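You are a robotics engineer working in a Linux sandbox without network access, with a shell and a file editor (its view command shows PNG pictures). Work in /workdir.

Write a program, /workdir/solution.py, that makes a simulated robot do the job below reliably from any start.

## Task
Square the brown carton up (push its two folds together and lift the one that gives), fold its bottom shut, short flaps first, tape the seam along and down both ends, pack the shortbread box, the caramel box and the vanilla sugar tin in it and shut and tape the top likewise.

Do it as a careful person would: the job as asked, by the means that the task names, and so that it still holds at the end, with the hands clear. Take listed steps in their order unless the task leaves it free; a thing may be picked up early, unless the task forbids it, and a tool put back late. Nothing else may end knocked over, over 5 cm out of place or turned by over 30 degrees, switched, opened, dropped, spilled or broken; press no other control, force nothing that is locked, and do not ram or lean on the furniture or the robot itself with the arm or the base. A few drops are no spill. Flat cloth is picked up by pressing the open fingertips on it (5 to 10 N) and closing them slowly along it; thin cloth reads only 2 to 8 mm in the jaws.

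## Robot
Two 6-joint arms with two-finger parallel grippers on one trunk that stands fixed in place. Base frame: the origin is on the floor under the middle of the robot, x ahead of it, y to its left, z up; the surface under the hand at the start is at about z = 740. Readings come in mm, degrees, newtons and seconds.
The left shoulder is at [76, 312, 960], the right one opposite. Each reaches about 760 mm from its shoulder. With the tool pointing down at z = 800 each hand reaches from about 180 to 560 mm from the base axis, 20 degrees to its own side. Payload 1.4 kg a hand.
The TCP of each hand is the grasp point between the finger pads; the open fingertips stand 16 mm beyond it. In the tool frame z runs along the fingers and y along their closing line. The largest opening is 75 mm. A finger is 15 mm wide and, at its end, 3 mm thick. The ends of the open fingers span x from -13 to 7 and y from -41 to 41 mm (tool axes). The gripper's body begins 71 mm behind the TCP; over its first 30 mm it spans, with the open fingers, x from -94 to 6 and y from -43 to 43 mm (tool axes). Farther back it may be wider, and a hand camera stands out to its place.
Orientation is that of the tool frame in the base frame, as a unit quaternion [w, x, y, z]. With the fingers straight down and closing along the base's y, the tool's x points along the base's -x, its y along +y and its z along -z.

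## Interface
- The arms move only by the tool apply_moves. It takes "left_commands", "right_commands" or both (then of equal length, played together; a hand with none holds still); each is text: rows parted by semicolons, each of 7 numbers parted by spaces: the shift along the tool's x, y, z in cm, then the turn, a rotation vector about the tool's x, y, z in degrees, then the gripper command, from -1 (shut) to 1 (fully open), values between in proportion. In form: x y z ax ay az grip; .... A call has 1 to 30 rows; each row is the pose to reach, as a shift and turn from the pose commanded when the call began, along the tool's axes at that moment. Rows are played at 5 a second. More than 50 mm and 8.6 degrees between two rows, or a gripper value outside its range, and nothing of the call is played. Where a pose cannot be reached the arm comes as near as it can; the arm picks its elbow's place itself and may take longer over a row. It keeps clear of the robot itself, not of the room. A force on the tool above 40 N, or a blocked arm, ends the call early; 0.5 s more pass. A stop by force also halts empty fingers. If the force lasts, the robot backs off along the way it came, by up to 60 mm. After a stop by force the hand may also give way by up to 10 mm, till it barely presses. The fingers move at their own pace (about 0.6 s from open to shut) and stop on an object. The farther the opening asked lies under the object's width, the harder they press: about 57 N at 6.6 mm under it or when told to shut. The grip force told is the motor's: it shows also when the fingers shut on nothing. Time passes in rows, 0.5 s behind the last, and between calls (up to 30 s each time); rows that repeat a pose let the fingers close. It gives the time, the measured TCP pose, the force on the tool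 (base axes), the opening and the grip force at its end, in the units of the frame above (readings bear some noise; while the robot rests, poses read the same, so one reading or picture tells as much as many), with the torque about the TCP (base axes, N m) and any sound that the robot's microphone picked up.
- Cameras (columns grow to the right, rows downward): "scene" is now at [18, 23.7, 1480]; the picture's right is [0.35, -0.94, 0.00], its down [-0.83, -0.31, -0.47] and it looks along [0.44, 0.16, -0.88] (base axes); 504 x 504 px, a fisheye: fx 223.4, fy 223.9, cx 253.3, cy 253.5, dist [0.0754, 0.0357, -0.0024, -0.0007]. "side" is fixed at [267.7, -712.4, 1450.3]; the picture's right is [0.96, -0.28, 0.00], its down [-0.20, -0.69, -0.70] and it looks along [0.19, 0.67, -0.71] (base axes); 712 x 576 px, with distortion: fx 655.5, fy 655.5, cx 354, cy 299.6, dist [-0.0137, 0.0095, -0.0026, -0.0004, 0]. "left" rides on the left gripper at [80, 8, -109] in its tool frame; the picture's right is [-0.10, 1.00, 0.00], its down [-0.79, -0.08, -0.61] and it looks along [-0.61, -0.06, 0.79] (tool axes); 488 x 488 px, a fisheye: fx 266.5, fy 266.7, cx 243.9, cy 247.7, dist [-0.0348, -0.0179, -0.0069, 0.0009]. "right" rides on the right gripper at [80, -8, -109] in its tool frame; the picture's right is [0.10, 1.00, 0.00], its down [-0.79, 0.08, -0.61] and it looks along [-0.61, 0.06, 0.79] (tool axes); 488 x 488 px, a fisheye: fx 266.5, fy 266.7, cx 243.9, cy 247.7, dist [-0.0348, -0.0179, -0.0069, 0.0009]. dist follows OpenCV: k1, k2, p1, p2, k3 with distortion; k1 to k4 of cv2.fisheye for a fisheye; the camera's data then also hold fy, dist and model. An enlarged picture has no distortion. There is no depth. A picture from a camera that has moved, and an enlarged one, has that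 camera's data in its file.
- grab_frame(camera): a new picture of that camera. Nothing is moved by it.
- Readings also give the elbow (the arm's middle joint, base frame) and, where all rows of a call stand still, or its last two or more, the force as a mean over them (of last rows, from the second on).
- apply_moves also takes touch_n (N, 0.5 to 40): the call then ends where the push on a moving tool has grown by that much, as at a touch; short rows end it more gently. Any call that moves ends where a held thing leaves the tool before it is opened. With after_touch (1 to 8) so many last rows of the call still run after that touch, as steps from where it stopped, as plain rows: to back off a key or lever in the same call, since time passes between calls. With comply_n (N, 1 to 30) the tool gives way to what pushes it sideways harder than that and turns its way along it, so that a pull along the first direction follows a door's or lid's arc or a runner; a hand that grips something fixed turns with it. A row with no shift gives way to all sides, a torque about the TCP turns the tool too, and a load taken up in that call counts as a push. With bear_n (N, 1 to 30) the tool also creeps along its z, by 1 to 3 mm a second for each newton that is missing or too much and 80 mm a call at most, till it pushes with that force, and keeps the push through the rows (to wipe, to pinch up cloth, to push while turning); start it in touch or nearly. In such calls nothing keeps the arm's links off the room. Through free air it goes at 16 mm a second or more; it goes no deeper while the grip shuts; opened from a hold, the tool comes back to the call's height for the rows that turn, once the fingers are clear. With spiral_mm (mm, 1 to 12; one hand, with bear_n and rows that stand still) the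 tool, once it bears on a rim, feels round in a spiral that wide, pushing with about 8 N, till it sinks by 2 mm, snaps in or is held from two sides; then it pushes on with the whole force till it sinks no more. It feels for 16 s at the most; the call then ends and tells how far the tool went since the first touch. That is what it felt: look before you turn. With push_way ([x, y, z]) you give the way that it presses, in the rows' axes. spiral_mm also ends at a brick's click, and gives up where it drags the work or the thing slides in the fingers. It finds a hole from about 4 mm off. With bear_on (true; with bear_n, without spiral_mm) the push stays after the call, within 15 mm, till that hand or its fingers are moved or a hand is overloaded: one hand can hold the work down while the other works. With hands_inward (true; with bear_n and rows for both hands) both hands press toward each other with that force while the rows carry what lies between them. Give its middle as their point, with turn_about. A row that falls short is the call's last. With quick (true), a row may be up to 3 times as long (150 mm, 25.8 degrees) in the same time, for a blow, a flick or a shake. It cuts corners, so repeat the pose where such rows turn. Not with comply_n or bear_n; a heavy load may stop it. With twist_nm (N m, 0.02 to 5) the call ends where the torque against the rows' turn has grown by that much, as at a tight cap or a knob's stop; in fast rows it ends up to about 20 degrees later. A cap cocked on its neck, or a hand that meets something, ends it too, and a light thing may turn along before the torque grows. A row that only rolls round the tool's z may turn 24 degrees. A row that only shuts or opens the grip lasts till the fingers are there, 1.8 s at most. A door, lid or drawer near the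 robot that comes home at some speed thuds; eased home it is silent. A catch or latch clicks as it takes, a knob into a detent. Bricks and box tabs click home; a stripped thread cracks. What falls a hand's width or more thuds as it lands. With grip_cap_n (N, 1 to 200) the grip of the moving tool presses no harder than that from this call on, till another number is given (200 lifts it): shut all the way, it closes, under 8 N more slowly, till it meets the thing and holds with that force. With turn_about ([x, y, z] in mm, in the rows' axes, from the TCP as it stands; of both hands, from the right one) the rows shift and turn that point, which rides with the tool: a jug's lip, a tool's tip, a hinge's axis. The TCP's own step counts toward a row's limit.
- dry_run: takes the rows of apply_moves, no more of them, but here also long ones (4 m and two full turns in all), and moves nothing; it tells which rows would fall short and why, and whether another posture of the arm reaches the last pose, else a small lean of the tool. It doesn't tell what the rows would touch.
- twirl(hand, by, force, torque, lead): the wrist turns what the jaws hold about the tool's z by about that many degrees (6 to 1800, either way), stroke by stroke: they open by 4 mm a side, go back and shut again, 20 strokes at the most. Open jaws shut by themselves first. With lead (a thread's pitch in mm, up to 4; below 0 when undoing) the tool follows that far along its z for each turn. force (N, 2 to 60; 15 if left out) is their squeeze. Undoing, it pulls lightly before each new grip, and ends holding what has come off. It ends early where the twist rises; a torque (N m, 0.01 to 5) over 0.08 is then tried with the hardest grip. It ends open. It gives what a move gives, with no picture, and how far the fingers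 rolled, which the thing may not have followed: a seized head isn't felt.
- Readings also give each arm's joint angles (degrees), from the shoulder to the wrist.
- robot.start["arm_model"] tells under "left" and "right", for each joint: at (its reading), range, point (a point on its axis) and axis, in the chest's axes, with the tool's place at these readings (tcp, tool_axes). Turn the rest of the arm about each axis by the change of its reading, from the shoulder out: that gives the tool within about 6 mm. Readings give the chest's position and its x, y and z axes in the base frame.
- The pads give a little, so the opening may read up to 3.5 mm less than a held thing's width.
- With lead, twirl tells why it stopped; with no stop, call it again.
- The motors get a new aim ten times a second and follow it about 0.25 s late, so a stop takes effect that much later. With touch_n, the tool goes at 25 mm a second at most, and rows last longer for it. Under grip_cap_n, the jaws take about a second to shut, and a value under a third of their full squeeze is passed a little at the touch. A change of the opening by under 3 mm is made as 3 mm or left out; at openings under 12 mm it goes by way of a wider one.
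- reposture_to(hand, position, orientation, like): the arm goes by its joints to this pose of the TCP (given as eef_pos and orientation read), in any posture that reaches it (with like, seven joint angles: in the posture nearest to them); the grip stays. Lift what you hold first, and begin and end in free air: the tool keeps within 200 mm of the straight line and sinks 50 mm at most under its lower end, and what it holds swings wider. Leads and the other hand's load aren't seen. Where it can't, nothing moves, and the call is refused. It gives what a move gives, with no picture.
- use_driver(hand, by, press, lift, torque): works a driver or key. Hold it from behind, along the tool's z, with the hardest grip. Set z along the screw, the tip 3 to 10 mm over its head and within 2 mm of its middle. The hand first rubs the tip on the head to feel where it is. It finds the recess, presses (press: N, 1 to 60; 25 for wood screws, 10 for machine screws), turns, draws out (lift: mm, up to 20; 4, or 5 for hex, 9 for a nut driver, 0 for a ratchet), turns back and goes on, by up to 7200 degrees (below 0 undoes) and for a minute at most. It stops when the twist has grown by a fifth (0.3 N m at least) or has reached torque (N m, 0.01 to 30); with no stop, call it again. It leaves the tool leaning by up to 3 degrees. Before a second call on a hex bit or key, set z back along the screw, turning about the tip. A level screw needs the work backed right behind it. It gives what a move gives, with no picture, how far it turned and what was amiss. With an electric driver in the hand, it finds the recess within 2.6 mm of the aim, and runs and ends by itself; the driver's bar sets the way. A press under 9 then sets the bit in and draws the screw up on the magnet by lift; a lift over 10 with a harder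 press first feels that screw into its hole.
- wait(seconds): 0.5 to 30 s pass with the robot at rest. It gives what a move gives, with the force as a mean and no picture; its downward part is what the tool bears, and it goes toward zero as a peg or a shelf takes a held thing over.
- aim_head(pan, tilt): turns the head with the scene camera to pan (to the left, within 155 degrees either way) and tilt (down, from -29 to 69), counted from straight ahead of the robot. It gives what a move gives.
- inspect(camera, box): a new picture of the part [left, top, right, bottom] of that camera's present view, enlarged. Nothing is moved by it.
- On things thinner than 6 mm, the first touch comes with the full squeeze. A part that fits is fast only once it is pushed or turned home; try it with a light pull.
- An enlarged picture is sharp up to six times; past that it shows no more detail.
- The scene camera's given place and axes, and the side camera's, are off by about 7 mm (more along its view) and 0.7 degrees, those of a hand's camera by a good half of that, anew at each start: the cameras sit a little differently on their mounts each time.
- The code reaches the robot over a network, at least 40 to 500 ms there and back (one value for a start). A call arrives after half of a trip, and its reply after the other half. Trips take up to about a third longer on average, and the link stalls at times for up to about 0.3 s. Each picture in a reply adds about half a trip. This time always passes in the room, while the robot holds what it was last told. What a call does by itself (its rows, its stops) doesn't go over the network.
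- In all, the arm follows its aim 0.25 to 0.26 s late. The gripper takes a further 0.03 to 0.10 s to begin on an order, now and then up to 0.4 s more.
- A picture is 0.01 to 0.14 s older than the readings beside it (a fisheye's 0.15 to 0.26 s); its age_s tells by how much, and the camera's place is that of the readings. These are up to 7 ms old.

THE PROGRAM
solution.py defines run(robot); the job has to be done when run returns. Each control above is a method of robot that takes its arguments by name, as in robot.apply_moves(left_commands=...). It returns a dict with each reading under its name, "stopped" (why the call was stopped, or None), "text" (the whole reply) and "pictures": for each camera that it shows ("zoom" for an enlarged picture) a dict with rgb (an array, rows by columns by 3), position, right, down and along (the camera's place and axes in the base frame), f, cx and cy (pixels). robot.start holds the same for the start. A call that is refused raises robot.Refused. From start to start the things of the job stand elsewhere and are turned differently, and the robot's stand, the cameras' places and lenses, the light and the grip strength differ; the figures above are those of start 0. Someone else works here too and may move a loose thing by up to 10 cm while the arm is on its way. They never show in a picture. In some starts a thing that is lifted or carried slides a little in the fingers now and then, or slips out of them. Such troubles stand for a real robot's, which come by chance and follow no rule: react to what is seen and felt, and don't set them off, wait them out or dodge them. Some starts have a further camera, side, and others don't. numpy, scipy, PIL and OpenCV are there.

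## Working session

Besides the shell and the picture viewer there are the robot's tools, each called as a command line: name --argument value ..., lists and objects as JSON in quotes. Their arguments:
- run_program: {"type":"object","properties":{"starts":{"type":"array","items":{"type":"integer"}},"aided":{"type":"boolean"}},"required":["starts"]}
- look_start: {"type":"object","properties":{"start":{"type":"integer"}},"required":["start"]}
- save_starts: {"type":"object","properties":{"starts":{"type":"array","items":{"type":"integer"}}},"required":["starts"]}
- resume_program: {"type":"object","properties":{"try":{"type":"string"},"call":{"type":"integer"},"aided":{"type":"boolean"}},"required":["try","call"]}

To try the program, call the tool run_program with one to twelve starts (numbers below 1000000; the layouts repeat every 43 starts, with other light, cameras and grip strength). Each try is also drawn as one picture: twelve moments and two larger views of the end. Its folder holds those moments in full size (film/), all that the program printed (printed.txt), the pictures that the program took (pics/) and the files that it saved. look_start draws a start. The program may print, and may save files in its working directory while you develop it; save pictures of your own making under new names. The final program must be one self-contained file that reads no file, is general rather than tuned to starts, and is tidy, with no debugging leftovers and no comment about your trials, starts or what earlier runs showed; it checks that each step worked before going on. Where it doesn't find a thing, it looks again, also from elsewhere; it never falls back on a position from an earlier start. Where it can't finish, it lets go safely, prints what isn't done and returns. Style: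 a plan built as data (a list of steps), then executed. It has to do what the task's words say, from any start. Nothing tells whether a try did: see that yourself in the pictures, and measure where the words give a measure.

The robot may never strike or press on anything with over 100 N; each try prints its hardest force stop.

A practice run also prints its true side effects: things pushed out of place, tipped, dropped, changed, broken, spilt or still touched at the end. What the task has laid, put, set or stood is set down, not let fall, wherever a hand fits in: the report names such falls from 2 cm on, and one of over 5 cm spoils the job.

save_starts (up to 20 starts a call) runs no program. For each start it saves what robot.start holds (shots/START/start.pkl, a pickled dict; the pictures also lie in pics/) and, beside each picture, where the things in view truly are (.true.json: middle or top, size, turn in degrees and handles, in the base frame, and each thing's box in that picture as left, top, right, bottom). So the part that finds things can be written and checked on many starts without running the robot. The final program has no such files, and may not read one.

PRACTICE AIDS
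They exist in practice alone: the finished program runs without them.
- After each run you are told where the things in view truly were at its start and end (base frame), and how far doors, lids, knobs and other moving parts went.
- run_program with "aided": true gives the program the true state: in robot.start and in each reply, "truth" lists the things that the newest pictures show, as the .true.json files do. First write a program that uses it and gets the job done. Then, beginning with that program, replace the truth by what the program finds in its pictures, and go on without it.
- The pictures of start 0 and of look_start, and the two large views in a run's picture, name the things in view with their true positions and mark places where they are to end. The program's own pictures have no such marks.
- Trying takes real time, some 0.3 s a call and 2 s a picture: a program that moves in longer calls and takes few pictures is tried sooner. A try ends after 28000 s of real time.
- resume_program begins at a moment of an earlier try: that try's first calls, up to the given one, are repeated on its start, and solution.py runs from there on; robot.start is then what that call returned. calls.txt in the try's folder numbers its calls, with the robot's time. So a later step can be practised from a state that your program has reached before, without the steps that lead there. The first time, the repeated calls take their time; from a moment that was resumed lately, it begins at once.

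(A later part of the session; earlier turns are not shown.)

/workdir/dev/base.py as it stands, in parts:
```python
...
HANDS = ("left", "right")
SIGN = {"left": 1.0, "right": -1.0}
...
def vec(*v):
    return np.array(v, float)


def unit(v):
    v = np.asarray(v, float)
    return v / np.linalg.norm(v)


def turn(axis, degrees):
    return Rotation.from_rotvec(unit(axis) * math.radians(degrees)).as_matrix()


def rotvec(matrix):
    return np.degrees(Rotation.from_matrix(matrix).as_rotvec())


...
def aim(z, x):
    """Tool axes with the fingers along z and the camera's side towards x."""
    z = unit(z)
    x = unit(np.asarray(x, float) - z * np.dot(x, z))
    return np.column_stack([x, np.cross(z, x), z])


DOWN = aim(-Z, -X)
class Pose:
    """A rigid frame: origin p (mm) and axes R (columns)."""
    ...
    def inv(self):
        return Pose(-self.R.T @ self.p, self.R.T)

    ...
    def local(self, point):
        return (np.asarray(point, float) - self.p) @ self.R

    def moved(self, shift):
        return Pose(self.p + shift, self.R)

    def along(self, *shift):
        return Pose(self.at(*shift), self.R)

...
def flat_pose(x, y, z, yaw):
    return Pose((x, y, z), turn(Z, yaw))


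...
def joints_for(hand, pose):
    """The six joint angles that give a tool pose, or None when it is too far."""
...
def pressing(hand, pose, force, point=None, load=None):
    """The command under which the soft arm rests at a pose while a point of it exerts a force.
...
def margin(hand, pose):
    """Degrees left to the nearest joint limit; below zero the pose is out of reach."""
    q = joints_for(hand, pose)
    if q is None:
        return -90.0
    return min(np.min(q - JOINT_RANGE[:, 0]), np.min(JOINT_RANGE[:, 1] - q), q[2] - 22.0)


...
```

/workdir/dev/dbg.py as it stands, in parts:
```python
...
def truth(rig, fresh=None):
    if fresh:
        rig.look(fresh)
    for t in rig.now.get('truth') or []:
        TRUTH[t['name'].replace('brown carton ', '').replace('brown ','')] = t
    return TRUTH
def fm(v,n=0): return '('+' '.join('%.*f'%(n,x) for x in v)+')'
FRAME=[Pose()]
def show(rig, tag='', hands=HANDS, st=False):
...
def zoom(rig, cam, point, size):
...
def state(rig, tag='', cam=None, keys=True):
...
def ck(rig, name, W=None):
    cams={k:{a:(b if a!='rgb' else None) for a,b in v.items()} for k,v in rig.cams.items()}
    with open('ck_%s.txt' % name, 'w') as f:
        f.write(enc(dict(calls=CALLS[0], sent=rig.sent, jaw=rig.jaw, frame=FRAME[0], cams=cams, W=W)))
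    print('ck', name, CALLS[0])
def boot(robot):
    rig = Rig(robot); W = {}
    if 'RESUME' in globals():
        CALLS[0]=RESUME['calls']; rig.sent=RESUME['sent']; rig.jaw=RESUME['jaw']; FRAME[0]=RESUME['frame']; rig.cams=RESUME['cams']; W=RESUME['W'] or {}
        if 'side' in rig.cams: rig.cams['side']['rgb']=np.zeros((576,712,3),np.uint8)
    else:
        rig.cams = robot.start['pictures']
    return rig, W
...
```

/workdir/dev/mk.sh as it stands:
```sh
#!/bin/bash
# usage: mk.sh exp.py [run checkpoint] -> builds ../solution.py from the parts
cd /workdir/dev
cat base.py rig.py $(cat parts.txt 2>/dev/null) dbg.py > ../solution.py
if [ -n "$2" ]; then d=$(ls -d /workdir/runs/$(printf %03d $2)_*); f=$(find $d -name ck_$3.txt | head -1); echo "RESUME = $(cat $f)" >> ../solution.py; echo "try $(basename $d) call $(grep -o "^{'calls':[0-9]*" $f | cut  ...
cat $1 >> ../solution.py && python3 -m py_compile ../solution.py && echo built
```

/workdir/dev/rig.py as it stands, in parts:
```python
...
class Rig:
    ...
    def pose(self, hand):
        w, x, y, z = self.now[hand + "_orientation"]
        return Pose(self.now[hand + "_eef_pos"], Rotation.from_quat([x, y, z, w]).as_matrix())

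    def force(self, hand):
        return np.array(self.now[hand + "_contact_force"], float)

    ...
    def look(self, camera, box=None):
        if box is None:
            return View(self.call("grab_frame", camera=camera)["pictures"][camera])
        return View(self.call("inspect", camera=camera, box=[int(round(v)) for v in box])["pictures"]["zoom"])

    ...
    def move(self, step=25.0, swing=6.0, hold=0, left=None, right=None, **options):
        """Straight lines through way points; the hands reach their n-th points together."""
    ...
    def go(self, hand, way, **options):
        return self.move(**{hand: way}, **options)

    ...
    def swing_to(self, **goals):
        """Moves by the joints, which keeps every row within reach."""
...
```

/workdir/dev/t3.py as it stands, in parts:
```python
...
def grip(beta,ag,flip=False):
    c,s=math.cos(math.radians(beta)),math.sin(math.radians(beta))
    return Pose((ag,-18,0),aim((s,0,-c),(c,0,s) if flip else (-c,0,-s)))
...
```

```bash
cd /workdir/dev; cat >> dbg.py <<'E'
def ktruth(rig):
    T=truth(rig)
    g=lambda n:vec(*T[n]['centre']) if n in T else None
    l,r,b,f=g('left wall'),g('right wall'),g('back wall'),g('carton')
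    c=(l+r)/2; x=unit(l-r); y=b-c if b is not None else c-f; y=unit(y-x*(x@y))
    return Pose(c,np.column_stack([x,y,np.cross(x,y)]))
def paddle(hand,F,half,w,cone=35,dz=0,out=0):
    """F: y along the squeeze, x forward"""
    s=SIGN[hand]; u=-s*Y
    wv=vec(math.cos(math.radians(w)),0,-math.sin(math.radians(w)))
    z=math.cos(math.radians(cone))*u+math.sin(math.radians(cone))*wv
    return F*Pose(-u*(half+4+out)-16*z+dz*Z,aim(z,-Y))
E
cat > e.py <<'E'
def run(robot):
    rig,W=boot(robot)
    rig.look('scene'); K=ktruth(rig); print(K)
    F=flat_pose(*K.p,math.degrees(math.atan2(-K.R[0,0],K.R[1,0]))); FRAME[0]=F
    rig.grip(50,'left','right',rows=1)
    w0=24
    def both(P,f=0,out=0,up=0): return {h:pressing(h,paddle(h,P,112,w0,dz=15,out=out).moved(up*Z),-SIGN[h]*f*P.R[:,1]) for h in HANDS}
    rig.go('right',rig.sent['right'].moved(60*Z))
    rig.swing_to(**both(F,0,25,120))
    rig.move(**both(F,0,25)); show(rig,'near',st=True)
    rig.move(**both(F,0,0),step=6); show(rig,'0',st=True)
    rig.move(**both(F,6),step=6); show(rig,'6N',st=True)
    def at(phi,clear):
        s,c=math.sin(math.radians(phi)),math.cos(math.radians(phi))
        P=Pose((F.p[0]-40*s,F.p[1]-30*phi/90,740+125.5*s+77*c+clear),turn(Z,5*phi/90)@F.R@turn(Y,phi)); return P
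    for phi,cl in ((0,12),(15,12),(30,12),(45,12),(60,12),(75,12),(90,12),(90,-3)):
        P=at(phi,cl); b=both(P,6); rig.move(**b,step=10,swing=4)
        k=ktruth(rig); print(phi,'m%.0f %.0f'%tuple(margin(h,b[h]) for h in HANDS),'c',fm(P.local(k.p)),'r',fm(rotvec(P.R.T@k.R@np.column_stack([Y,Z,X]).T)),'lw',truth(rig)['left wall']['now'],fm(rig.force('left')),fm(rig.force('right')))
    rig.move(**both(P,0),step=6); rig.move(**both(P,0,30),step=8); rig.move(**both(P,0,50,60)); state(rig,'stood'); print(ktruth(rig))
    ck(rig,'stood',W)
    zoom(rig,'scene',P.p,450)
E
./mk.sh e.py 25 square
```

```text
try 025_start14 call 32
built
```

resume_program --try "025_start14" --call 32 --aided true

```text
start 14: the program ran to its end; ended at 101 s after 21 calls; force stops 0; side effects: none; picture: runs/026_start14/film.png
truly, at the start (base frame, mm): brown carton middle [395.0, -8.0, 742.0], turned -102.0 degrees; shortbread box middle [574.0, 362.0, 769.0], turned 119.0 degrees; brown carton inside top [352.0, 1.0, 818.0], turned -102.0 degrees; caramel box middle [483.0, 309.0, 766.0], turned 123.0 degrees; vanilla sugar tin middle [387.0, 264.0, 768.0], turned 127.0 degrees; brown carton back bottom flap middle [277.0, -137.0, 751.0], turned to 0.0 degrees (shut 90.0, open 0.0); brown carton front bottom flap middle [308.0, 10.0, 742.0], turned to 0.0 degrees (shut 90.0, open 0.0); brown carton left bottom flap middle [320.0, 44.0, 748.0], turned to 0.0 degrees (shut 90.0, open 0.0); brown carton back wall middle [364.0, -155.0, 751.0], turned to 178.0 degrees (shut 90.0, open 0.0); brown carton left wall middle [403.0, 26.0, 748.0], turned to 2.0 degrees (shut 90.0, open 0.0); brown carton back top flap middle [451.0, -173.0, 751.0], turned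 to 0.0 degrees (shut 90.0, open 0.0); sweets board middle [483.0, 309.0, 744.0], turned 123.0 degrees; brown carton front top flap middle [482.0, -27.0, 742.0], turned to 0.0 degrees (shut 90.0, open 0.0); brown carton left top flap middle [486.0, 8.0, 748.0], turned to 0.0 degrees (shut 90.0, open 0.0); red tape gun middle [395.0, -393.0, 778.0], turned 1.0 degrees; tape board middle [407.0, -396.0, 744.0], turned -94.0 degrees
truly, at the end (base frame, mm): brown carton middle [404.0, -22.0, 742.0], turned -82.0 degrees; shortbread box middle [574.0, 362.0, 769.0], turned 119.0 degrees; caramel box middle [483.0, 309.0, 766.0], turned 123.0 degrees; vanilla sugar tin middle [387.0, 264.0, 768.0], turned 127.0 degrees; brown carton left wall middle [389.0, 90.0, 819.0], turned to 90.4 degrees (shut 90.0, open 0.0); brown carton back wall middle [404.0, -20.0, 895.0], turned to 89.6 degrees (shut 90.0, open 0.0); brown carton left bottom flap middle [305.0, 78.0, 819.0], turned to 0.0 degrees (shut 90.0, open 0.0); brown carton back bottom flap middle [316.0, -32.0, 895.0], turned to 0.0 degrees (shut 90.0, open 0.0); brown carton left top flap middle [473.0, 101.0, 819.0], turned to 0.0 degrees (shut 90.0, open 0.0); brown carton back top flap middle [492.0, -9.0, 895.0], turned to 0.0 degrees (shut 90.0, open 0.0); brown carton right top flap middle [503.0, -121.0, 819.0], turned to -0.0 degrees (shut 90.0, open 0.0); brown carton right wall middle [419.0, -132.0, 819.0], turned to 90.4 degrees (shut 90.0, open 0.0); red tape gun middle [395.0, -393.0, 778.0], turned 1.0 degrees; carton leaflet middle [727.0, -74.0, 873.0], turned -88.0 degrees; brown carton front bottom flap middle [316.0, -34.0, 742.0], turned to 0.5 degrees (shut 90.0, open 0.0); brown carton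 front top flap middle [492.0, -10.0, 742.0], turned to 1.1 degrees (shut 90.0, open 0.0)
truly, parts that move: brown carton back bottom flap turns from 90 (shut) to 0 (open) degrees: 0 at the start, 0 to 0 on the way, 0 at the end; brown carton front bottom flap turns from 90 (shut) to 0 (open) degrees: 0 at the start, 0 to 0.5 on the way, 0.5 at the end; brown carton left bottom flap turns from 90 (shut) to 0 (open) degrees: 0 at the start, 0 to 0 on the way, 0 at the end; brown carton back wall turns from 90 (shut) to 0 (open) degrees: 178 at the start, 45 to 178 on the way, 89.6 at the end; brown carton left wall turns from 90 (shut) to 0 (open) degrees: 2 at the start, 2 to 135 on the way, 90.4 at the end; brown carton back top flap turns from 90 (shut) to 0 (open) degrees: 0 at the start, 0 to 0 on the way, 0 at the end; brown carton front top flap turns from 90 (shut) to 0 (open) degrees: 0 at the start, 0 to 1.2 on the way, 1.1 at the end; brown carton left top flap turns from 90 (shut) to 0 (open) degrees: 0 at the start, 0 to 0 on the way, 0 at the end
[423.5 -55.0 819.0 | x -0.11 0.99 0.00 | z 0.99 0.11 0.01]
near    L(-1 142 9) d(1 1 1) F(-1 1 2) o50.0 R(-2 -141 15) d(-2 0 0) F(-1 -0 2) o50.0 <> c(-1 -1 -77) y-84 t0 lw=90 
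0       L(-1 117 10) d(-0 1 1) F(-0 0 1) o50.0 R(-1 -118 15) d(-1 -2 0) F(1 -0 2) o50.0 <> c(-1 -1 -77) y-84 t0 lw=90 
6N      L(-6 113 11) d(6 7 -2) F(-1 4 -0) dr(1 0 2) o50.0 R(-4 -111 16) d(9 -17 -2) F(1 -4 -1) dr(-2 -0 -5) o50.0 <> c(-2 3 -77) y-83 t0 lw=91 
0 m0 21 c (-3 4 -3) r (1 -1 0) lw 91.2 (-1 4 -2) (1 -4 1)
15 m10 15 c (20 7 -36) r (-1 -15 4) lw 87.6 (0 4 2) (1 -4 -1)
30 m3 11 c (48 16 -46) r (0 -30 0) lw 79.7 (-2 3 -1) (1 -4 -1)
45 m-0 8 c (66 30 -44) r (0 -45 -1) lw 77.4 (0 0 -1) (1 -1 -0)
60 m-0 8 c (83 34 -21) r (1 -60 -2) lw 77.4 (-2 0 -0) (-1 0 -0)
75 m-0 0 c (81 37 8) r (2 -75 -2) lw 77.4 (-0 -0 1) (-3 2 -0)
90 m-0 0 c (61 39 31) r (3 -90 -2) lw 75.8 (-1 -0 1) (-2 0 -1)
90 m-0 0 c (47 37 31) r (3 -90 -3) lw 74.0 (-1 -1 5) (-1 0 0)
 <stood> c(-16 35 -77) y-82 t0 lw=90 
[404.0 -21.0 819.0 | x -0.13 0.99 0.00 | z 0.99 0.13 -0.00]
ck stood 51
```

```bash
cd /workdir/dev; sed -i 's/aim(z,-Y))/aim(z,Y))/' dbg.py; sed -i 's/both(F,6)/both(F,10)/; s/both(P,6)/both(P,10)/; s/^    ck(rig,.stood.,W)/    ck(rig,"stood",W)/' e.py; ./mk.sh e.py 25 square
```

```text
try 025_start14 call 32
built
```

resume_program --try "025_start14" --call 32 --aided true

```text
start 14: the program ran to its end; ended at 102 s after 21 calls; force stops 0; side effects: none; picture: runs/027_start14/film.png
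truly, at the start (base frame, mm): brown carton middle [395.0, -8.0, 742.0], turned -102.0 degrees; shortbread box middle [574.0, 362.0, 769.0], turned 119.0 degrees; brown carton inside top [352.0, 1.0, 818.0], turned -102.0 degrees; caramel box middle [483.0, 309.0, 766.0], turned 123.0 degrees; vanilla sugar tin middle [387.0, 264.0, 768.0], turned 127.0 degrees; brown carton back bottom flap middle [277.0, -137.0, 751.0], turned to 0.0 degrees (shut 90.0, open 0.0); brown carton front bottom flap middle [308.0, 10.0, 742.0], turned to 0.0 degrees (shut 90.0, open 0.0); brown carton left bottom flap middle [320.0, 44.0, 748.0], turned to 0.0 degrees (shut 90.0, open 0.0); brown carton back wall middle [364.0, -155.0, 751.0], turned to 178.0 degrees (shut 90.0, open 0.0); brown carton left wall middle [403.0, 26.0, 748.0], turned to 2.0 degrees (shut 90.0, open 0.0); brown carton back top flap middle [451.0, -173.0, 751.0], turned to 0.0 degrees (shut 90.0, open 0.0); sweets board middle [483.0, 309.0, 744.0], turned 123.0 degrees; brown carton front top flap middle [482.0, -27.0, 742.0], turned to 0.0 degrees (shut 90.0, open 0.0); brown carton left top flap middle [486.0, 8.0, 748.0], turned to 0.0 degrees (shut 90.0, open 0.0); red tape gun middle [395.0, -393.0, 778.0], turned 1.0 degrees; tape board middle [407.0, -396.0, 744.0], turned -94.0 degrees
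truly, at the end (base frame, mm): brown carton middle [406.0, -55.0, 742.0], turned -32.0 degrees; shortbread box middle [574.0, 362.0, 769.0], turned 119.0 degrees; caramel box middle [483.0, 309.0, 766.0], turned 123.0 degrees; vanilla sugar tin middle [387.0, 264.0, 768.0], turned 127.0 degrees; brown carton right bottom flap middle [479.0, -200.0, 813.0], turned to 1.4 degrees (shut 90.0, open 0.0); brown carton left top flap middle [379.0, 62.0, 814.0], turned to 0.1 degrees (shut 90.0, open 0.0); brown carton right wall middle [524.0, -128.0, 813.0], turned to 68.7 degrees (shut 90.0, open 0.0); brown carton back bottom flap middle [405.0, -159.0, 885.0], turned to 0.0 degrees (shut 90.0, open 0.0); brown carton left wall middle [334.0, -11.0, 814.0], turned to 68.7 degrees (shut 90.0, open 0.0); red tape gun middle [395.0, -393.0, 778.0], turned 1.0 degrees; brown carton back top flap middle [499.0, -8.0, 885.0], turned to 0.0 degrees (shut 90.0, open 0.0); brown carton back wall middle [452.0, -84.0, 885.0], turned to 111.3 degrees (shut 90.0, open 0.0); tape board middle [407.0, -396.0, 744.0], turned -94.0 degrees; brown carton right top flap middle [569.0, -56.0, 813.0], turned to -0.0 degrees (shut 90.0, open 0.0); brown carton front top flap middle [453.0, 20.0, 743.0], turned to 1.2 degrees (shut 90.0, open 0.0); brown carton left bottom flap middle [290.0, -83.0, 814.0], turned to 0.4 degrees (shut 90.0, open 0.0)
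truly, parts that move: brown carton back bottom flap turns from 90 (shut) to 0 (open) degrees: 0 at the start, 0 to 0 on the way, 0 at the end; brown carton front bottom flap turns from 90 (shut) to 0 (open) degrees: 0 at the start, -0.3 to 0.4 on the way, 0.4 at the end; brown carton left bottom flap turns from 90 (shut) to 0 (open) degrees: 0 at the start, 0 to 0.4 on the way, 0.4 at the end; brown carton back wall turns from 90 (shut) to 0 (open) degrees: 178 at the start, 89.6 to 178 on the way, 111.3 at the end; brown carton left wall turns from 90 (shut) to 0 (open) degrees: 2 at the start, 2 to 90.4 on the way, 68.7 at the end; brown carton back top flap turns from 90 (shut) to 0 (open) degrees: 0 at the start, 0 to 0 on the way, 0 at the end; brown carton front top flap turns from 90 (shut) to 0 (open) degrees: 0 at the start, 0 to 2.9 on the way, 1.2 at the end; brown carton left top flap turns from 90 (shut) to 0 (open) degrees: 0 at the start, 0 to 0.1 on the way, 0.1 at the end
[423.5 -55.0 819.0 | x -0.11 0.99 0.00 | z 0.99 0.11 0.01]
near    L(-12 149 -18) d(-1 1 2) F(-1 0 2) o50.0 R(-2 -140 14) d(-2 1 -1) F(-1 -0 2) o50.0 <> lw=90 
0       L(-7 122 -9) d(-1 1 -1) F(0 1 2) o50.0 R(-1 -118 16) d(-1 -2 1) F(1 0 1) o50.0 <> lw=90 
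6N      L(-15 116 -15) d(12 29 -18) F(-1 7 2) dr(4 2 8) o50.0 R(-4 -112 16) d(13 -19 -2) F(2 -8 -0) dr(-2 -1 -5) o50.0 <> lw=89 
0 m0 16 c (8 6 -7) r (-2 1 3) lw 87.3 (-1 8 -1) (2 -8 -0)
15 m21 19 c (31 4 43) r (-26 8 21) lw 48.2 (0 1 -0) (-0 -0 -0)
30 m30 23 c (32 9 41) r (-31 -0 18) lw 50.3 (-1 -0 -2) (1 0 -2)
45 m40 27 c (39 6 53) r (-31 -2 12) lw 50.7 (0 -0 -0) (-1 -1 -1)
60 m43 17 c (58 19 58) r (-30 -4 19) lw 50.4 (-2 1 -0) (-2 0 0)
75 m36 2 c (37 17 73) r (-33 -20 16) lw 49.9 (-2 0 0) (-3 1 0)
90 m29 0 c (14 17 87) r (-42 -50 22) lw 53.3 (-3 1 -1) (-2 0 -1)
90 m29 0 c (5 14 88) r (-41 -54 23) lw 50.9 (-1 0 1) (-1 -0 -0)
 <stood> rb=1 ft=1 lw=69 
[429.0 -69.5 813.5 | x -0.85 0.52 0.00 | z 0.52 0.85 0.00]
ck stood 51
```

```bash
cd /workdir/dev; cat >> dbg.py <<'E'
def kerr(rig,P,tag=''):
    k=ktruth(rig); print(tag,'c',fm(P.local(k.p)),'r',fm(rotvec(P.R.T@k.R)),end=''); state(rig)
E
cat > e.py <<'E'
def run(robot):
    rig,W=boot(robot)
    rig.look('scene'); K=ktruth(rig); print(K); FRAME[0]=Pose()
    H=Pose((15,76,-58),aim(Z,X))
    rig.grip(36,'left',rows=1)
    rig.go('right',[rig.sent['right'].moved(60*Z)])
    rig.swing_to(right=Pose((300,-420,1000),DOWN))
    print([round(margin('left',(K*H).along(0,0,-d))) for d in (100,50,0)], joints_for('left',(K*H).along(0,0,-100)))
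    rig.swing_to(left=(K*H).along(0,0,-100).moved(60*Z))
    rig.go('left',(K*H).along(0,0,-100)); show(rig,'pre',['left']); rig.look('scene')
    rig.go('left',K*H,step=12); show(rig,'in',['left']); kerr(rig,K)
    rig.grip(0,'left',rows=4); show(rig,'shut',['left']); kerr(rig,K)
    def at(phi,clear,yaw=0,sh=0):
        s,c=math.sin(math.radians(phi)),math.cos(math.radians(phi))
        return Pose((K.p[0]-40*s+sh*10,K.p[1]-50*phi/90,740+125.5*s+77*c+clear),turn(Z,yaw)@turn(K.R[:,0],phi)@K.R)
    for a in ((0,15),(20,15),(45,15),(70,15),(90,15),(90,15,35,1),(90,-3,35,1)):
        P=at(*a); rig.go('left',P*H,step=12,swing=5); kerr(rig,rig.pose('left')*H.inv(),'%s m%.0f'%(a,margin('left',P*H)))
    rig.grip(30,'left'); rig.go('left',(P*H).along(0,0,-105),step=15); kerr(rig,P,'stood'); print(ktruth(rig))
    ck(rig,'stood',W)
    zoom(rig,'scene',P.p,450)
E
./mk.sh e.py 25 square
```

```text
try 025_start14 call 32
built
```

resume_program --try "025_start14" --call 32 --aided true

```text
start 14: the program crashed; ended at 90 s after 17 calls; force stops 0; side effects: none; picture: runs/028_start14/film.png
truly, at the start (base frame, mm): brown carton middle [395.0, -8.0, 742.0], turned -102.0 degrees; shortbread box middle [574.0, 362.0, 769.0], turned 119.0 degrees; brown carton inside top [352.0, 1.0, 818.0], turned -102.0 degrees; caramel box middle [483.0, 309.0, 766.0], turned 123.0 degrees; vanilla sugar tin middle [387.0, 264.0, 768.0], turned 127.0 degrees; brown carton back bottom flap middle [277.0, -137.0, 751.0], turned to 0.0 degrees (shut 90.0, open 0.0); brown carton front bottom flap middle [308.0, 10.0, 742.0], turned to 0.0 degrees (shut 90.0, open 0.0); brown carton left bottom flap middle [320.0, 44.0, 748.0], turned to 0.0 degrees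 (shut 90.0, open 0.0); brown carton back wall middle [364.0, -155.0, 751.0], turned to 178.0 degrees (shut 90.0, open 0.0); brown carton left wall middle [403.0, 26.0, 748.0], turned to 2.0 degrees (shut 90.0, open 0.0); brown carton back top flap middle [451.0, -173.0, 751.0], turned to 0.0 degrees (shut 90.0, open 0.0); sweets board middle [483.0, 309.0, 744.0], turned 123.0 degrees; brown carton front top flap middle [482.0, -27.0, 742.0], turned to 0.0 degrees (shut 90.0, open 0.0); brown carton left top flap middle [486.0, 8.0, 748.0], turned to 0.0 degrees (shut 90.0, open 0.0); red tape gun middle [395.0, -393.0, 778.0], turned 1.0 degrees; tape board middle [407.0, -396.0, 744.0], turned -94.0 degrees
truly, at the end (base frame, mm): brown carton middle [423.0, -56.0, 742.0], turned -84.0 degrees; shortbread box middle [574.0, 362.0, 769.0], turned 119.0 degrees; caramel box middle [483.0, 309.0, 766.0], turned 123.0 degrees; vanilla sugar tin middle [387.0, 264.0, 768.0], turned 127.0 degrees; brown carton left top flap middle [495.0, 65.0, 819.0], turned to 0.0 degrees (shut 90.0, open 0.0); brown carton back top flap middle [512.0, -45.0, 895.0], turned to 0.0 degrees (shut 90.0, open 0.0); brown carton left wall middle [411.0, 56.0, 819.0], turned to 90.4 degrees (shut 90.0, open 0.0); brown carton back wall middle [423.0, -55.0, 895.0], turned to 89.6 degrees (shut 90.0, open 0.0); red tape gun middle [395.0, -393.0, 778.0], turned 1.0 degrees; tape board middle [407.0, -396.0, 744.0], turned -94.0 degrees; sweets board middle [483.0, 309.0, 744.0], turned 123.0 degrees; brown carton front top flap middle [512.0, -46.0, 742.0], turned to 1.0 degrees (shut 90.0, open 0.0); carton leaflet middle [727.0, -74.0, 873.0], turned -88.0 degrees; brown carton left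 bottom flap middle [326.0, 46.0, 819.0], turned to 0.0 degrees (shut 90.0, open 0.0); brown carton right bottom flap middle [351.0, -176.0, 819.0], turned to -0.0 degrees (shut 90.0, open 0.0); brown carton back bottom flap middle [335.0, -65.0, 895.0], turned to 0.0 degrees (shut 90.0, open 0.0)
truly, parts that move: brown carton back bottom flap turns from 90 (shut) to 0 (open) degrees: 0 at the start, 0 to 0 on the way, 0 at the end; brown carton front bottom flap turns from 90 (shut) to 0 (open) degrees: 0 at the start, 0 to 0 on the way, 0 at the end; brown carton left bottom flap turns from 90 (shut) to 0 (open) degrees: 0 at the start, 0 to 0 on the way, 0 at the end; brown carton back wall turns from 90 (shut) to 0 (open) degrees: 178 at the start, 89.6 to 178 on the way, 89.6 at the end; brown carton left wall turns from 90 (shut) to 0 (open) degrees: 2 at the start, 2 to 90.4 on the way, 90.4 at the end; brown carton back top flap turns from 90 (shut) to 0 (open) degrees: 0 at the start, 0 to 0 on the way, 0 at the end; brown carton front top flap turns from 90 (shut) to 0 (open) degrees: 0 at the start, 0 to 1 on the way, 1 at the end; brown carton left top flap turns from 90 (shut) to 0 (open) degrees: 0 at the start, 0 to 0 on the way, 0 at the end
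[423.5 -55.0 819.0 | x -0.11 0.99 0.00 | z 0.99 0.11 0.01]
[-80, 4, 11] [ 84.   81.   60.8 168.  179.4 129.9]
pre     L(501 161 1094) d(229 229 210) F(-2 0 -2) dr(-115 68 21) o35.9
in      L(542 96 1039) d(171 153 154) F(-3 0 -0) dr(-115 68 21) o35.9
 c (0 0 0) r (0 0 0) <> lw=90 
shut    L(543 97 1037) d(173 154 153) F(-2 -0 -1) dr(-115 68 21)
 c (0 0 0) r (0 0 0) <> lw=90 
(0, 15) m11 c (242 83 139) r (-80 -22 107) <> lw=90 
(20, 15) m23 c (253 93 130) r (-93 -3 114) <> lw=90 
(45, 15) m26 c (262 130 108) r (-107 23 121) <> lw=90 
(70, 15) m-90 c (269 146 93) r (-111 31 122) <> lw=90 
(90, 15) m-90 c (269 146 90) r (-111 32 122) <> lw=90 
(90, 15, 35, 1) m-90 c (231 188 90) r (-119 20 129) <> lw=90 
Traceback (most recent call last):
  File "solution.py", line 461, in run
    P=at(*a); rig.go('left',P*H,step=12,swing=5); kerr(rig,rig.pose('left')*H.inv(),'%s m%.0f'%(a,margin('left',P*H)))
                                                  ~~~~^^^^^^^^^^^^^^^^^^^^^^^^^^^^^^^^^^^^^^^^^^^^^^^^^^^^^^^^^^^^^^^^
  File "solution.py", line 443, in kerr
    k=ktruth(rig); print(tag,'c',fm(P.local(k.p)),'r',fm(rotvec(P.R.T@k.R)),end=''); state(rig)
  File "solution.py", line 434, in ktruth
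    c=(l+r)/2; x=unit(l-r); y=b-c if b is not None else c-f; y=unit(y-x*(x@y))
       ~^~
TypeError: unsupported operand type(s) for +: 'float' and 'NoneType'
```

```bash
cd /workdir; ls; ls dev runs; cat dev/base.py; cat dev/rig.py
```

```text
__pycache__
dev
pics
runs
shots
solution.py
start0
dev:
base.py
dbg.py
e.py
e2.py
kin.py
lay.py
mk.sh
off.py
pr.sh
rig.py
sheet.py
t1.py
t2.py
t3.py
t4.py

runs:
002_start1
003_start1
004_start14
005_start14
006_start1
007_start0
008_start0
009_start0
010_start0
011_start0
012_start0
013_start0
014_start0
015_start0
016_start0
017_start14
018_start14
019_start14
020_start14
021_start14
022_start14
023_start14
024_start14
025_start14
026_start14
027_start14
028_start14
import math

import cv2
import numpy as np
from scipy import ndimage, optimize
from scipy.spatial.transform import Rotation

X, Y, Z = np.eye(3)
HANDS = ("left", "right")
SIGN = {"left": 1.0, "right": -1.0}


# ---------------------------------------------------------------- geometry

def vec(*v):
    return np.array(v, float)


def unit(v):
    v = np.asarray(v, float)
    return v / np.linalg.norm(v)


def turn(axis, degrees):
    return Rotation.from_rotvec(unit(axis) * math.radians(degrees)).as_matrix()


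def rotvec(matrix):
    return np.degrees(Rotation.from_matrix(matrix).as_rotvec())


def from_rotvec(v):
    return Rotation.from_rotvec(np.radians(v)).as_matrix()


def wrap(degrees, period=360.0):
    return (degrees + period / 2) % period - period / 2


def aim(z, x):
    """Tool axes with the fingers along z and the camera's side towards x."""
    z = unit(z)
    x = unit(np.asarray(x, float) - z * np.dot(x, z))
    return np.column_stack([x, np.cross(z, x), z])


DOWN = aim(-Z, -X)


class Pose:
    """A rigid frame: origin p (mm) and axes R (columns)."""

    def __init__(self, p=(0, 0, 0), R=np.eye(3)):
        self.p, self.R = np.array(p, float), np.array(R, float)

    def __mul__(self, other):
        return Pose(self.p + self.R @ other.p, self.R @ other.R)

    def inv(self):
        return Pose(-self.R.T @ self.p, self.R.T)

    def at(self, *point):
        return np.asarray(point[0] if len(point) == 1 else point, float) @ self.R.T + self.p

    def local(self, point):
        return (np.asarray(point, float) - self.p) @ self.R

    def moved(self, shift):
        return Pose(self.p + shift, self.R)

    def along(self, *shift):
        return Pose(self.at(*shift), self.R)

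    def turned(self, axis, degrees, about=None):
        about = self.p if about is None else np.asarray(about, float)
        R = turn(axis, degrees)
        return Pose(about + R @ (self.p - about), R @ self.R)

    def blend(self, other, t):
        return Pose(self.p + t * (other.p - self.p), from_rotvec(t * rotvec(other.R @ self.R.T)) @ self.R)

    def gap(self, other):
        return np.linalg.norm(other.p - self.p), np.linalg.norm(rotvec(other.R @ self.R.T))

    @property
    def yaw(self):
        return math.degrees(math.atan2(self.R[1, 0], self.R[0, 0]))

    def __repr__(self):
        return "[%.1f %.1f %.1f | x %.2f %.2f %.2f | z %.2f %.2f %.2f]" % (*self.p, *self.R[:, 0], *self.R[:, 2])


def flat_pose(x, y, z, yaw):
    return Pose((x, y, z), turn(Z, yaw))


# ---------------------------------------------------------------- arm model

UPPER_ARM, FOREARM, WRIST, HAND, TCP_OFFSET = 264.0, (245.0, 60.0), 74.0, 166.3, 44.0
TIP = 16.0
STIFFNESS = vec(80, 80, 80, 10, 10, 10)
JOINT_RANGE = np.array([[-148, 173], [-88, 118], [2, 175], [-88, 88], [2, 178], [-118, 118]], float)


def arm_base(hand):
    return vec(60.0, 300.0 * SIGN[hand], 960.0)


def joints_for(hand, pose):
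    """The six joint angles that give a tool pose, or None when it is too far."""
    x, z = pose.R[:, 0], pose.R[:, 2]
    wrist = pose.p - TCP_OFFSET * x - HAND * z - arm_base(hand)
    heading = math.atan2(wrist[1], wrist[0])
    out = vec(math.cos(heading), math.sin(heading), 0)
    side = np.cross(Z, out)
    pitch = math.atan2(-z[2], z @ out)
    r = wrist @ out - WRIST * math.cos(pitch) - 20.0
    h = wrist[2] + WRIST * math.sin(pitch)
    lower = math.hypot(*FOREARM)
    cosine = (r * r + h * h - UPPER_ARM ** 2 - lower ** 2) / (2 * UPPER_ARM * lower)
    if abs(cosine) > 1:
        return None
    bend = math.acos(cosine)
    q2 = math.atan2(r, h) - math.atan2(lower * math.sin(bend), UPPER_ARM + lower * cosine)
    q3 = bend + math.atan2(FOREARM[1], FOREARM[0])
    q4 = pitch - (q2 + q3 - math.pi / 2)
    q5 = math.asin(np.clip(z @ side, -1, 1))
    level_x = -out * math.sin(pitch) - Z * math.cos(pitch)
    q6 = math.atan2(np.cross(level_x, x) @ z, level_x @ x)
    s = SIGN[hand]
    q = np.degrees([-s * heading, q2, q3, q4, math.pi / 2 + s * q5, -s * q6])
    q[3] = wrap(q[3])
    return q


def arm_frames(hand, q):
    """Shoulder, elbow, the two wrist points and the tool pose at these joint angles."""
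    s = SIGN[hand]
    R = turn(Z, -s * q[0])
    shoulder = arm_base(hand) + R @ vec(20, 0, 0)
    R = R @ turn(Y, q[1])
    elbow = shoulder + R @ vec(0, 0, UPPER_ARM)
    R = R @ turn(Y, q[2] - 90)
    wrist = elbow + R @ vec(FOREARM[0], 0, FOREARM[1])
    R = R @ turn(Y, q[3])
    swivel = wrist + R @ vec(WRIST, 0, 0)
    R = R @ turn(Z, s * (q[4] - 90)) @ turn(X, -s * q[5])
    return shoulder, elbow, wrist, swivel, Pose(swivel + R @ vec(HAND, 0, -TCP_OFFSET), R @ aim(X, -Z))


def jacobian(hand, q, point):
    """Speeds (m) of a point on the tool and its turning, per radian of each joint."""
    tool = arm_frames(hand, q)[4]
    local = tool.local(point)
    columns = []
    for nudge in np.eye(6) * 0.01:
        nudged = arm_frames(hand, q + nudge)[4]
        columns.append([*(nudged.at(local) - point) / 1000 / math.radians(0.01), *rotvec(nudged.R @ tool.R.T) / 0.01])
    return np.array(columns).T


def pressing(hand, pose, force, point=None, load=None):
    """The command under which the soft arm rests at a pose while a point of it exerts a force.

    A load is a carried weight with the point where it acts.
    """
    q = joints_for(hand, pose)
    if q is None:
        return pose
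    torque = jacobian(hand, q, pose.at(0, 0, TIP) if point is None else point)[:3].T @ force
    if load is not None:
        torque += jacobian(hand, q, load[1])[2] * load[0]
    return arm_frames(hand, np.clip(q + np.degrees(torque / STIFFNESS), *JOINT_RANGE.T))[4]


def margin(hand, pose):
    """Degrees left to the nearest joint limit; below zero the pose is out of reach."""
    q = joints_for(hand, pose)
    if q is None:
        return -90.0
    return min(np.min(q - JOINT_RANGE[:, 0]), np.min(JOINT_RANGE[:, 1] - q), q[2] - 22.0)


# ---------------------------------------------------------------- cameras

class View:
    """A picture with its camera: projects points and casts rays."""

    def __init__(self, data):
        self.rgb = data["rgb"]
        self.pose = Pose(data["position"], np.column_stack([data["right"], data["down"], data["along"]]))
        self.f = vec(data["f"], data.get("fy", data["f"]))
        self.c = vec(data["cx"], data["cy"])
        self.k = np.array(data["dist"], float) if data.get("model") == "fisheye" else None

    def bent(self, angle):
        a2 = angle * angle
        return angle * (1 + a2 * (self.k[0] + a2 * (self.k[1] + a2 * (self.k[2] + a2 * self.k[3]))))

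    def project(self, points):
        q = self.pose.local(points)
        if self.k is None:
            return q[..., :2] / np.maximum(q[..., 2:], 1e-6) * self.f + self.c
        r = np.maximum(np.linalg.norm(q[..., :2], axis=-1, keepdims=True), 1e-9)
        return q[..., :2] / r * self.bent(np.minimum(np.arctan2(r, q[..., 2:]), 1.5)) * self.f + self.c

    def rays(self, pixels):
        d = (np.asarray(pixels, float) - self.c) / self.f
        if self.k is None:
            q = np.concatenate([d, np.ones(d.shape[:-1] + (1,))], -1)
            q /= np.linalg.norm(q, axis=-1, keepdims=True)
        else:
            r = np.maximum(np.linalg.norm(d, axis=-1, keepdims=True), 1e-9)
            table = np.linspace(0, 1.5, 300)
            angle = np.interp(r, self.bent(table), table)
            q = np.concatenate([d / r * np.sin(angle), np.cos(angle)], -1)
        return q @ self.pose.R.T

    def on_level(self, pixels, z):
        d = self.rays(pixels)
        return self.pose.p + d * ((z - self.pose.p[2]) / d[..., 2:])

    def sample(self, points, image=None):
        uv = self.project(points).astype(np.float32)
        image = self.rgb if image is None else image
        return cv2.remap(image, uv[..., 0], uv[..., 1], cv2.INTER_LINEAR)


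# ---------------------------------------------------------------- motion

class Trouble(Exception):
    """A step did not work out."""


def other(hand):
    return "left" if hand == "right" else "right"


class Rig:
    """The robot, moved by poses in the base frame."""

    def __init__(self, robot):
        self.robot = robot
        self.now = dict(robot.start)
        self.sent = {h: self.pose(h) for h in HANDS}
        self.jaw = {h: min(1.0, self.opening(h) / 37.5 - 1) for h in HANDS}

    def call(self, name, **arguments):
        reply = getattr(self.robot, name)(**arguments)
        self.now.update(reply)
        return reply

    def pose(self, hand):
        w, x, y, z = self.now[hand + "_orientation"]
        return Pose(self.now[hand + "_eef_pos"], Rotation.from_quat([x, y, z, w]).as_matrix())

    def force(self, hand):
        return np.array(self.now[hand + "_contact_force"], float)

    def opening(self, hand):
        return self.now[hand + "_opening"]

    def joints(self, hand):
        return np.delete(np.array(self.now[hand + "_joint angles"], float), 2)

    def look(self, camera, box=None):
        if box is None:
            return View(self.call("grab_frame", camera=camera)["pictures"][camera])
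        return View(self.call("inspect", camera=camera, box=[int(round(v)) for v in box])["pictures"]["zoom"])

    def play(self, rows, **options):
        """Plays equally long lists of poses, one for each hand. Tells why it stopped early."""
        count = len(next(iter(rows.values())))
        for first in range(0, count, 30):
            commands = {}
            for hand, poses in rows.items():
                back = self.sent[hand].inv()
                steps = [back * pose for pose in poses[first:first + 30]]
                commands[hand + "_commands"] = "; ".join(
                    "%.3f %.3f %.3f %.3f %.3f %.3f %.3f" % (*(s.p / 10), *rotvec(s.R), self.jaw[hand]) for s in steps)
            stopped = self.call("apply_moves", **commands, **options)["stopped"]
            for hand, poses in rows.items():
                self.sent[hand] = self.pose(hand) if stopped else poses[first:first + 30][-1]
            if stopped:
                return stopped
        return None

    def move(self, step=25.0, swing=6.0, hold=0, left=None, right=None, **options):
        """Straight lines through way points; the hands reach their n-th points together."""
        ways = {h: w if isinstance(w, list) else [w] for h, w in (("left", left), ("right", right)) if w is not None}
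        rows = {h: [] for h in ways}
        at = {h: self.sent[h] for h in ways}
        for i in range(max(map(len, ways.values()))):
            goal = {h: w[min(i, len(w) - 1)] for h, w in ways.items()}
            gaps = np.array([at[h].gap(goal[h]) for h in ways])
            n = max(1, math.ceil(np.max(gaps / (step, swing)) - 1e-6))
            for h in ways:
                rows[h] += [at[h].blend(goal[h], (k + 1) / n) for k in range(n)]
            at = goal
        return self.play({h: r + r[-1:] * hold for h, r in rows.items()}, **options)

    def go(self, hand, way, **options):
        return self.move(**{hand: way}, **options)

    def grip(self, width, *hands, rows=3, **options):
        for hand in hands:
            self.jaw[hand] = float(np.clip(width / 37.5 - 1, -1, 1))
        return self.play({h: [self.sent[h]] * rows for h in hands}, **options)

    def swing_to(self, **goals):
        """Moves by the joints, which keeps every row within reach."""
        rows = {}
        ends = {h: (joints_for(h, self.sent[h]), joints_for(h, g)) for h, g in goals.items()}
        n = max(2, *(math.ceil(np.abs(b - a).max() / 4.0) for a, b in ends.values()))
        while True:
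            rows = {h: [arm_frames(h, a + (b - a) * k / n)[4] for k in range(n + 1)] for h, (a, b) in ends.items()}
            gaps = np.array([p.gap(q) for r in rows.values() for p, q in zip(r, r[1:])])
            if np.all(gaps.max(0) < (40.0, 8.0)):
                return self.play({h: r[1:] for h, r in rows.items()})
            n += 1
```

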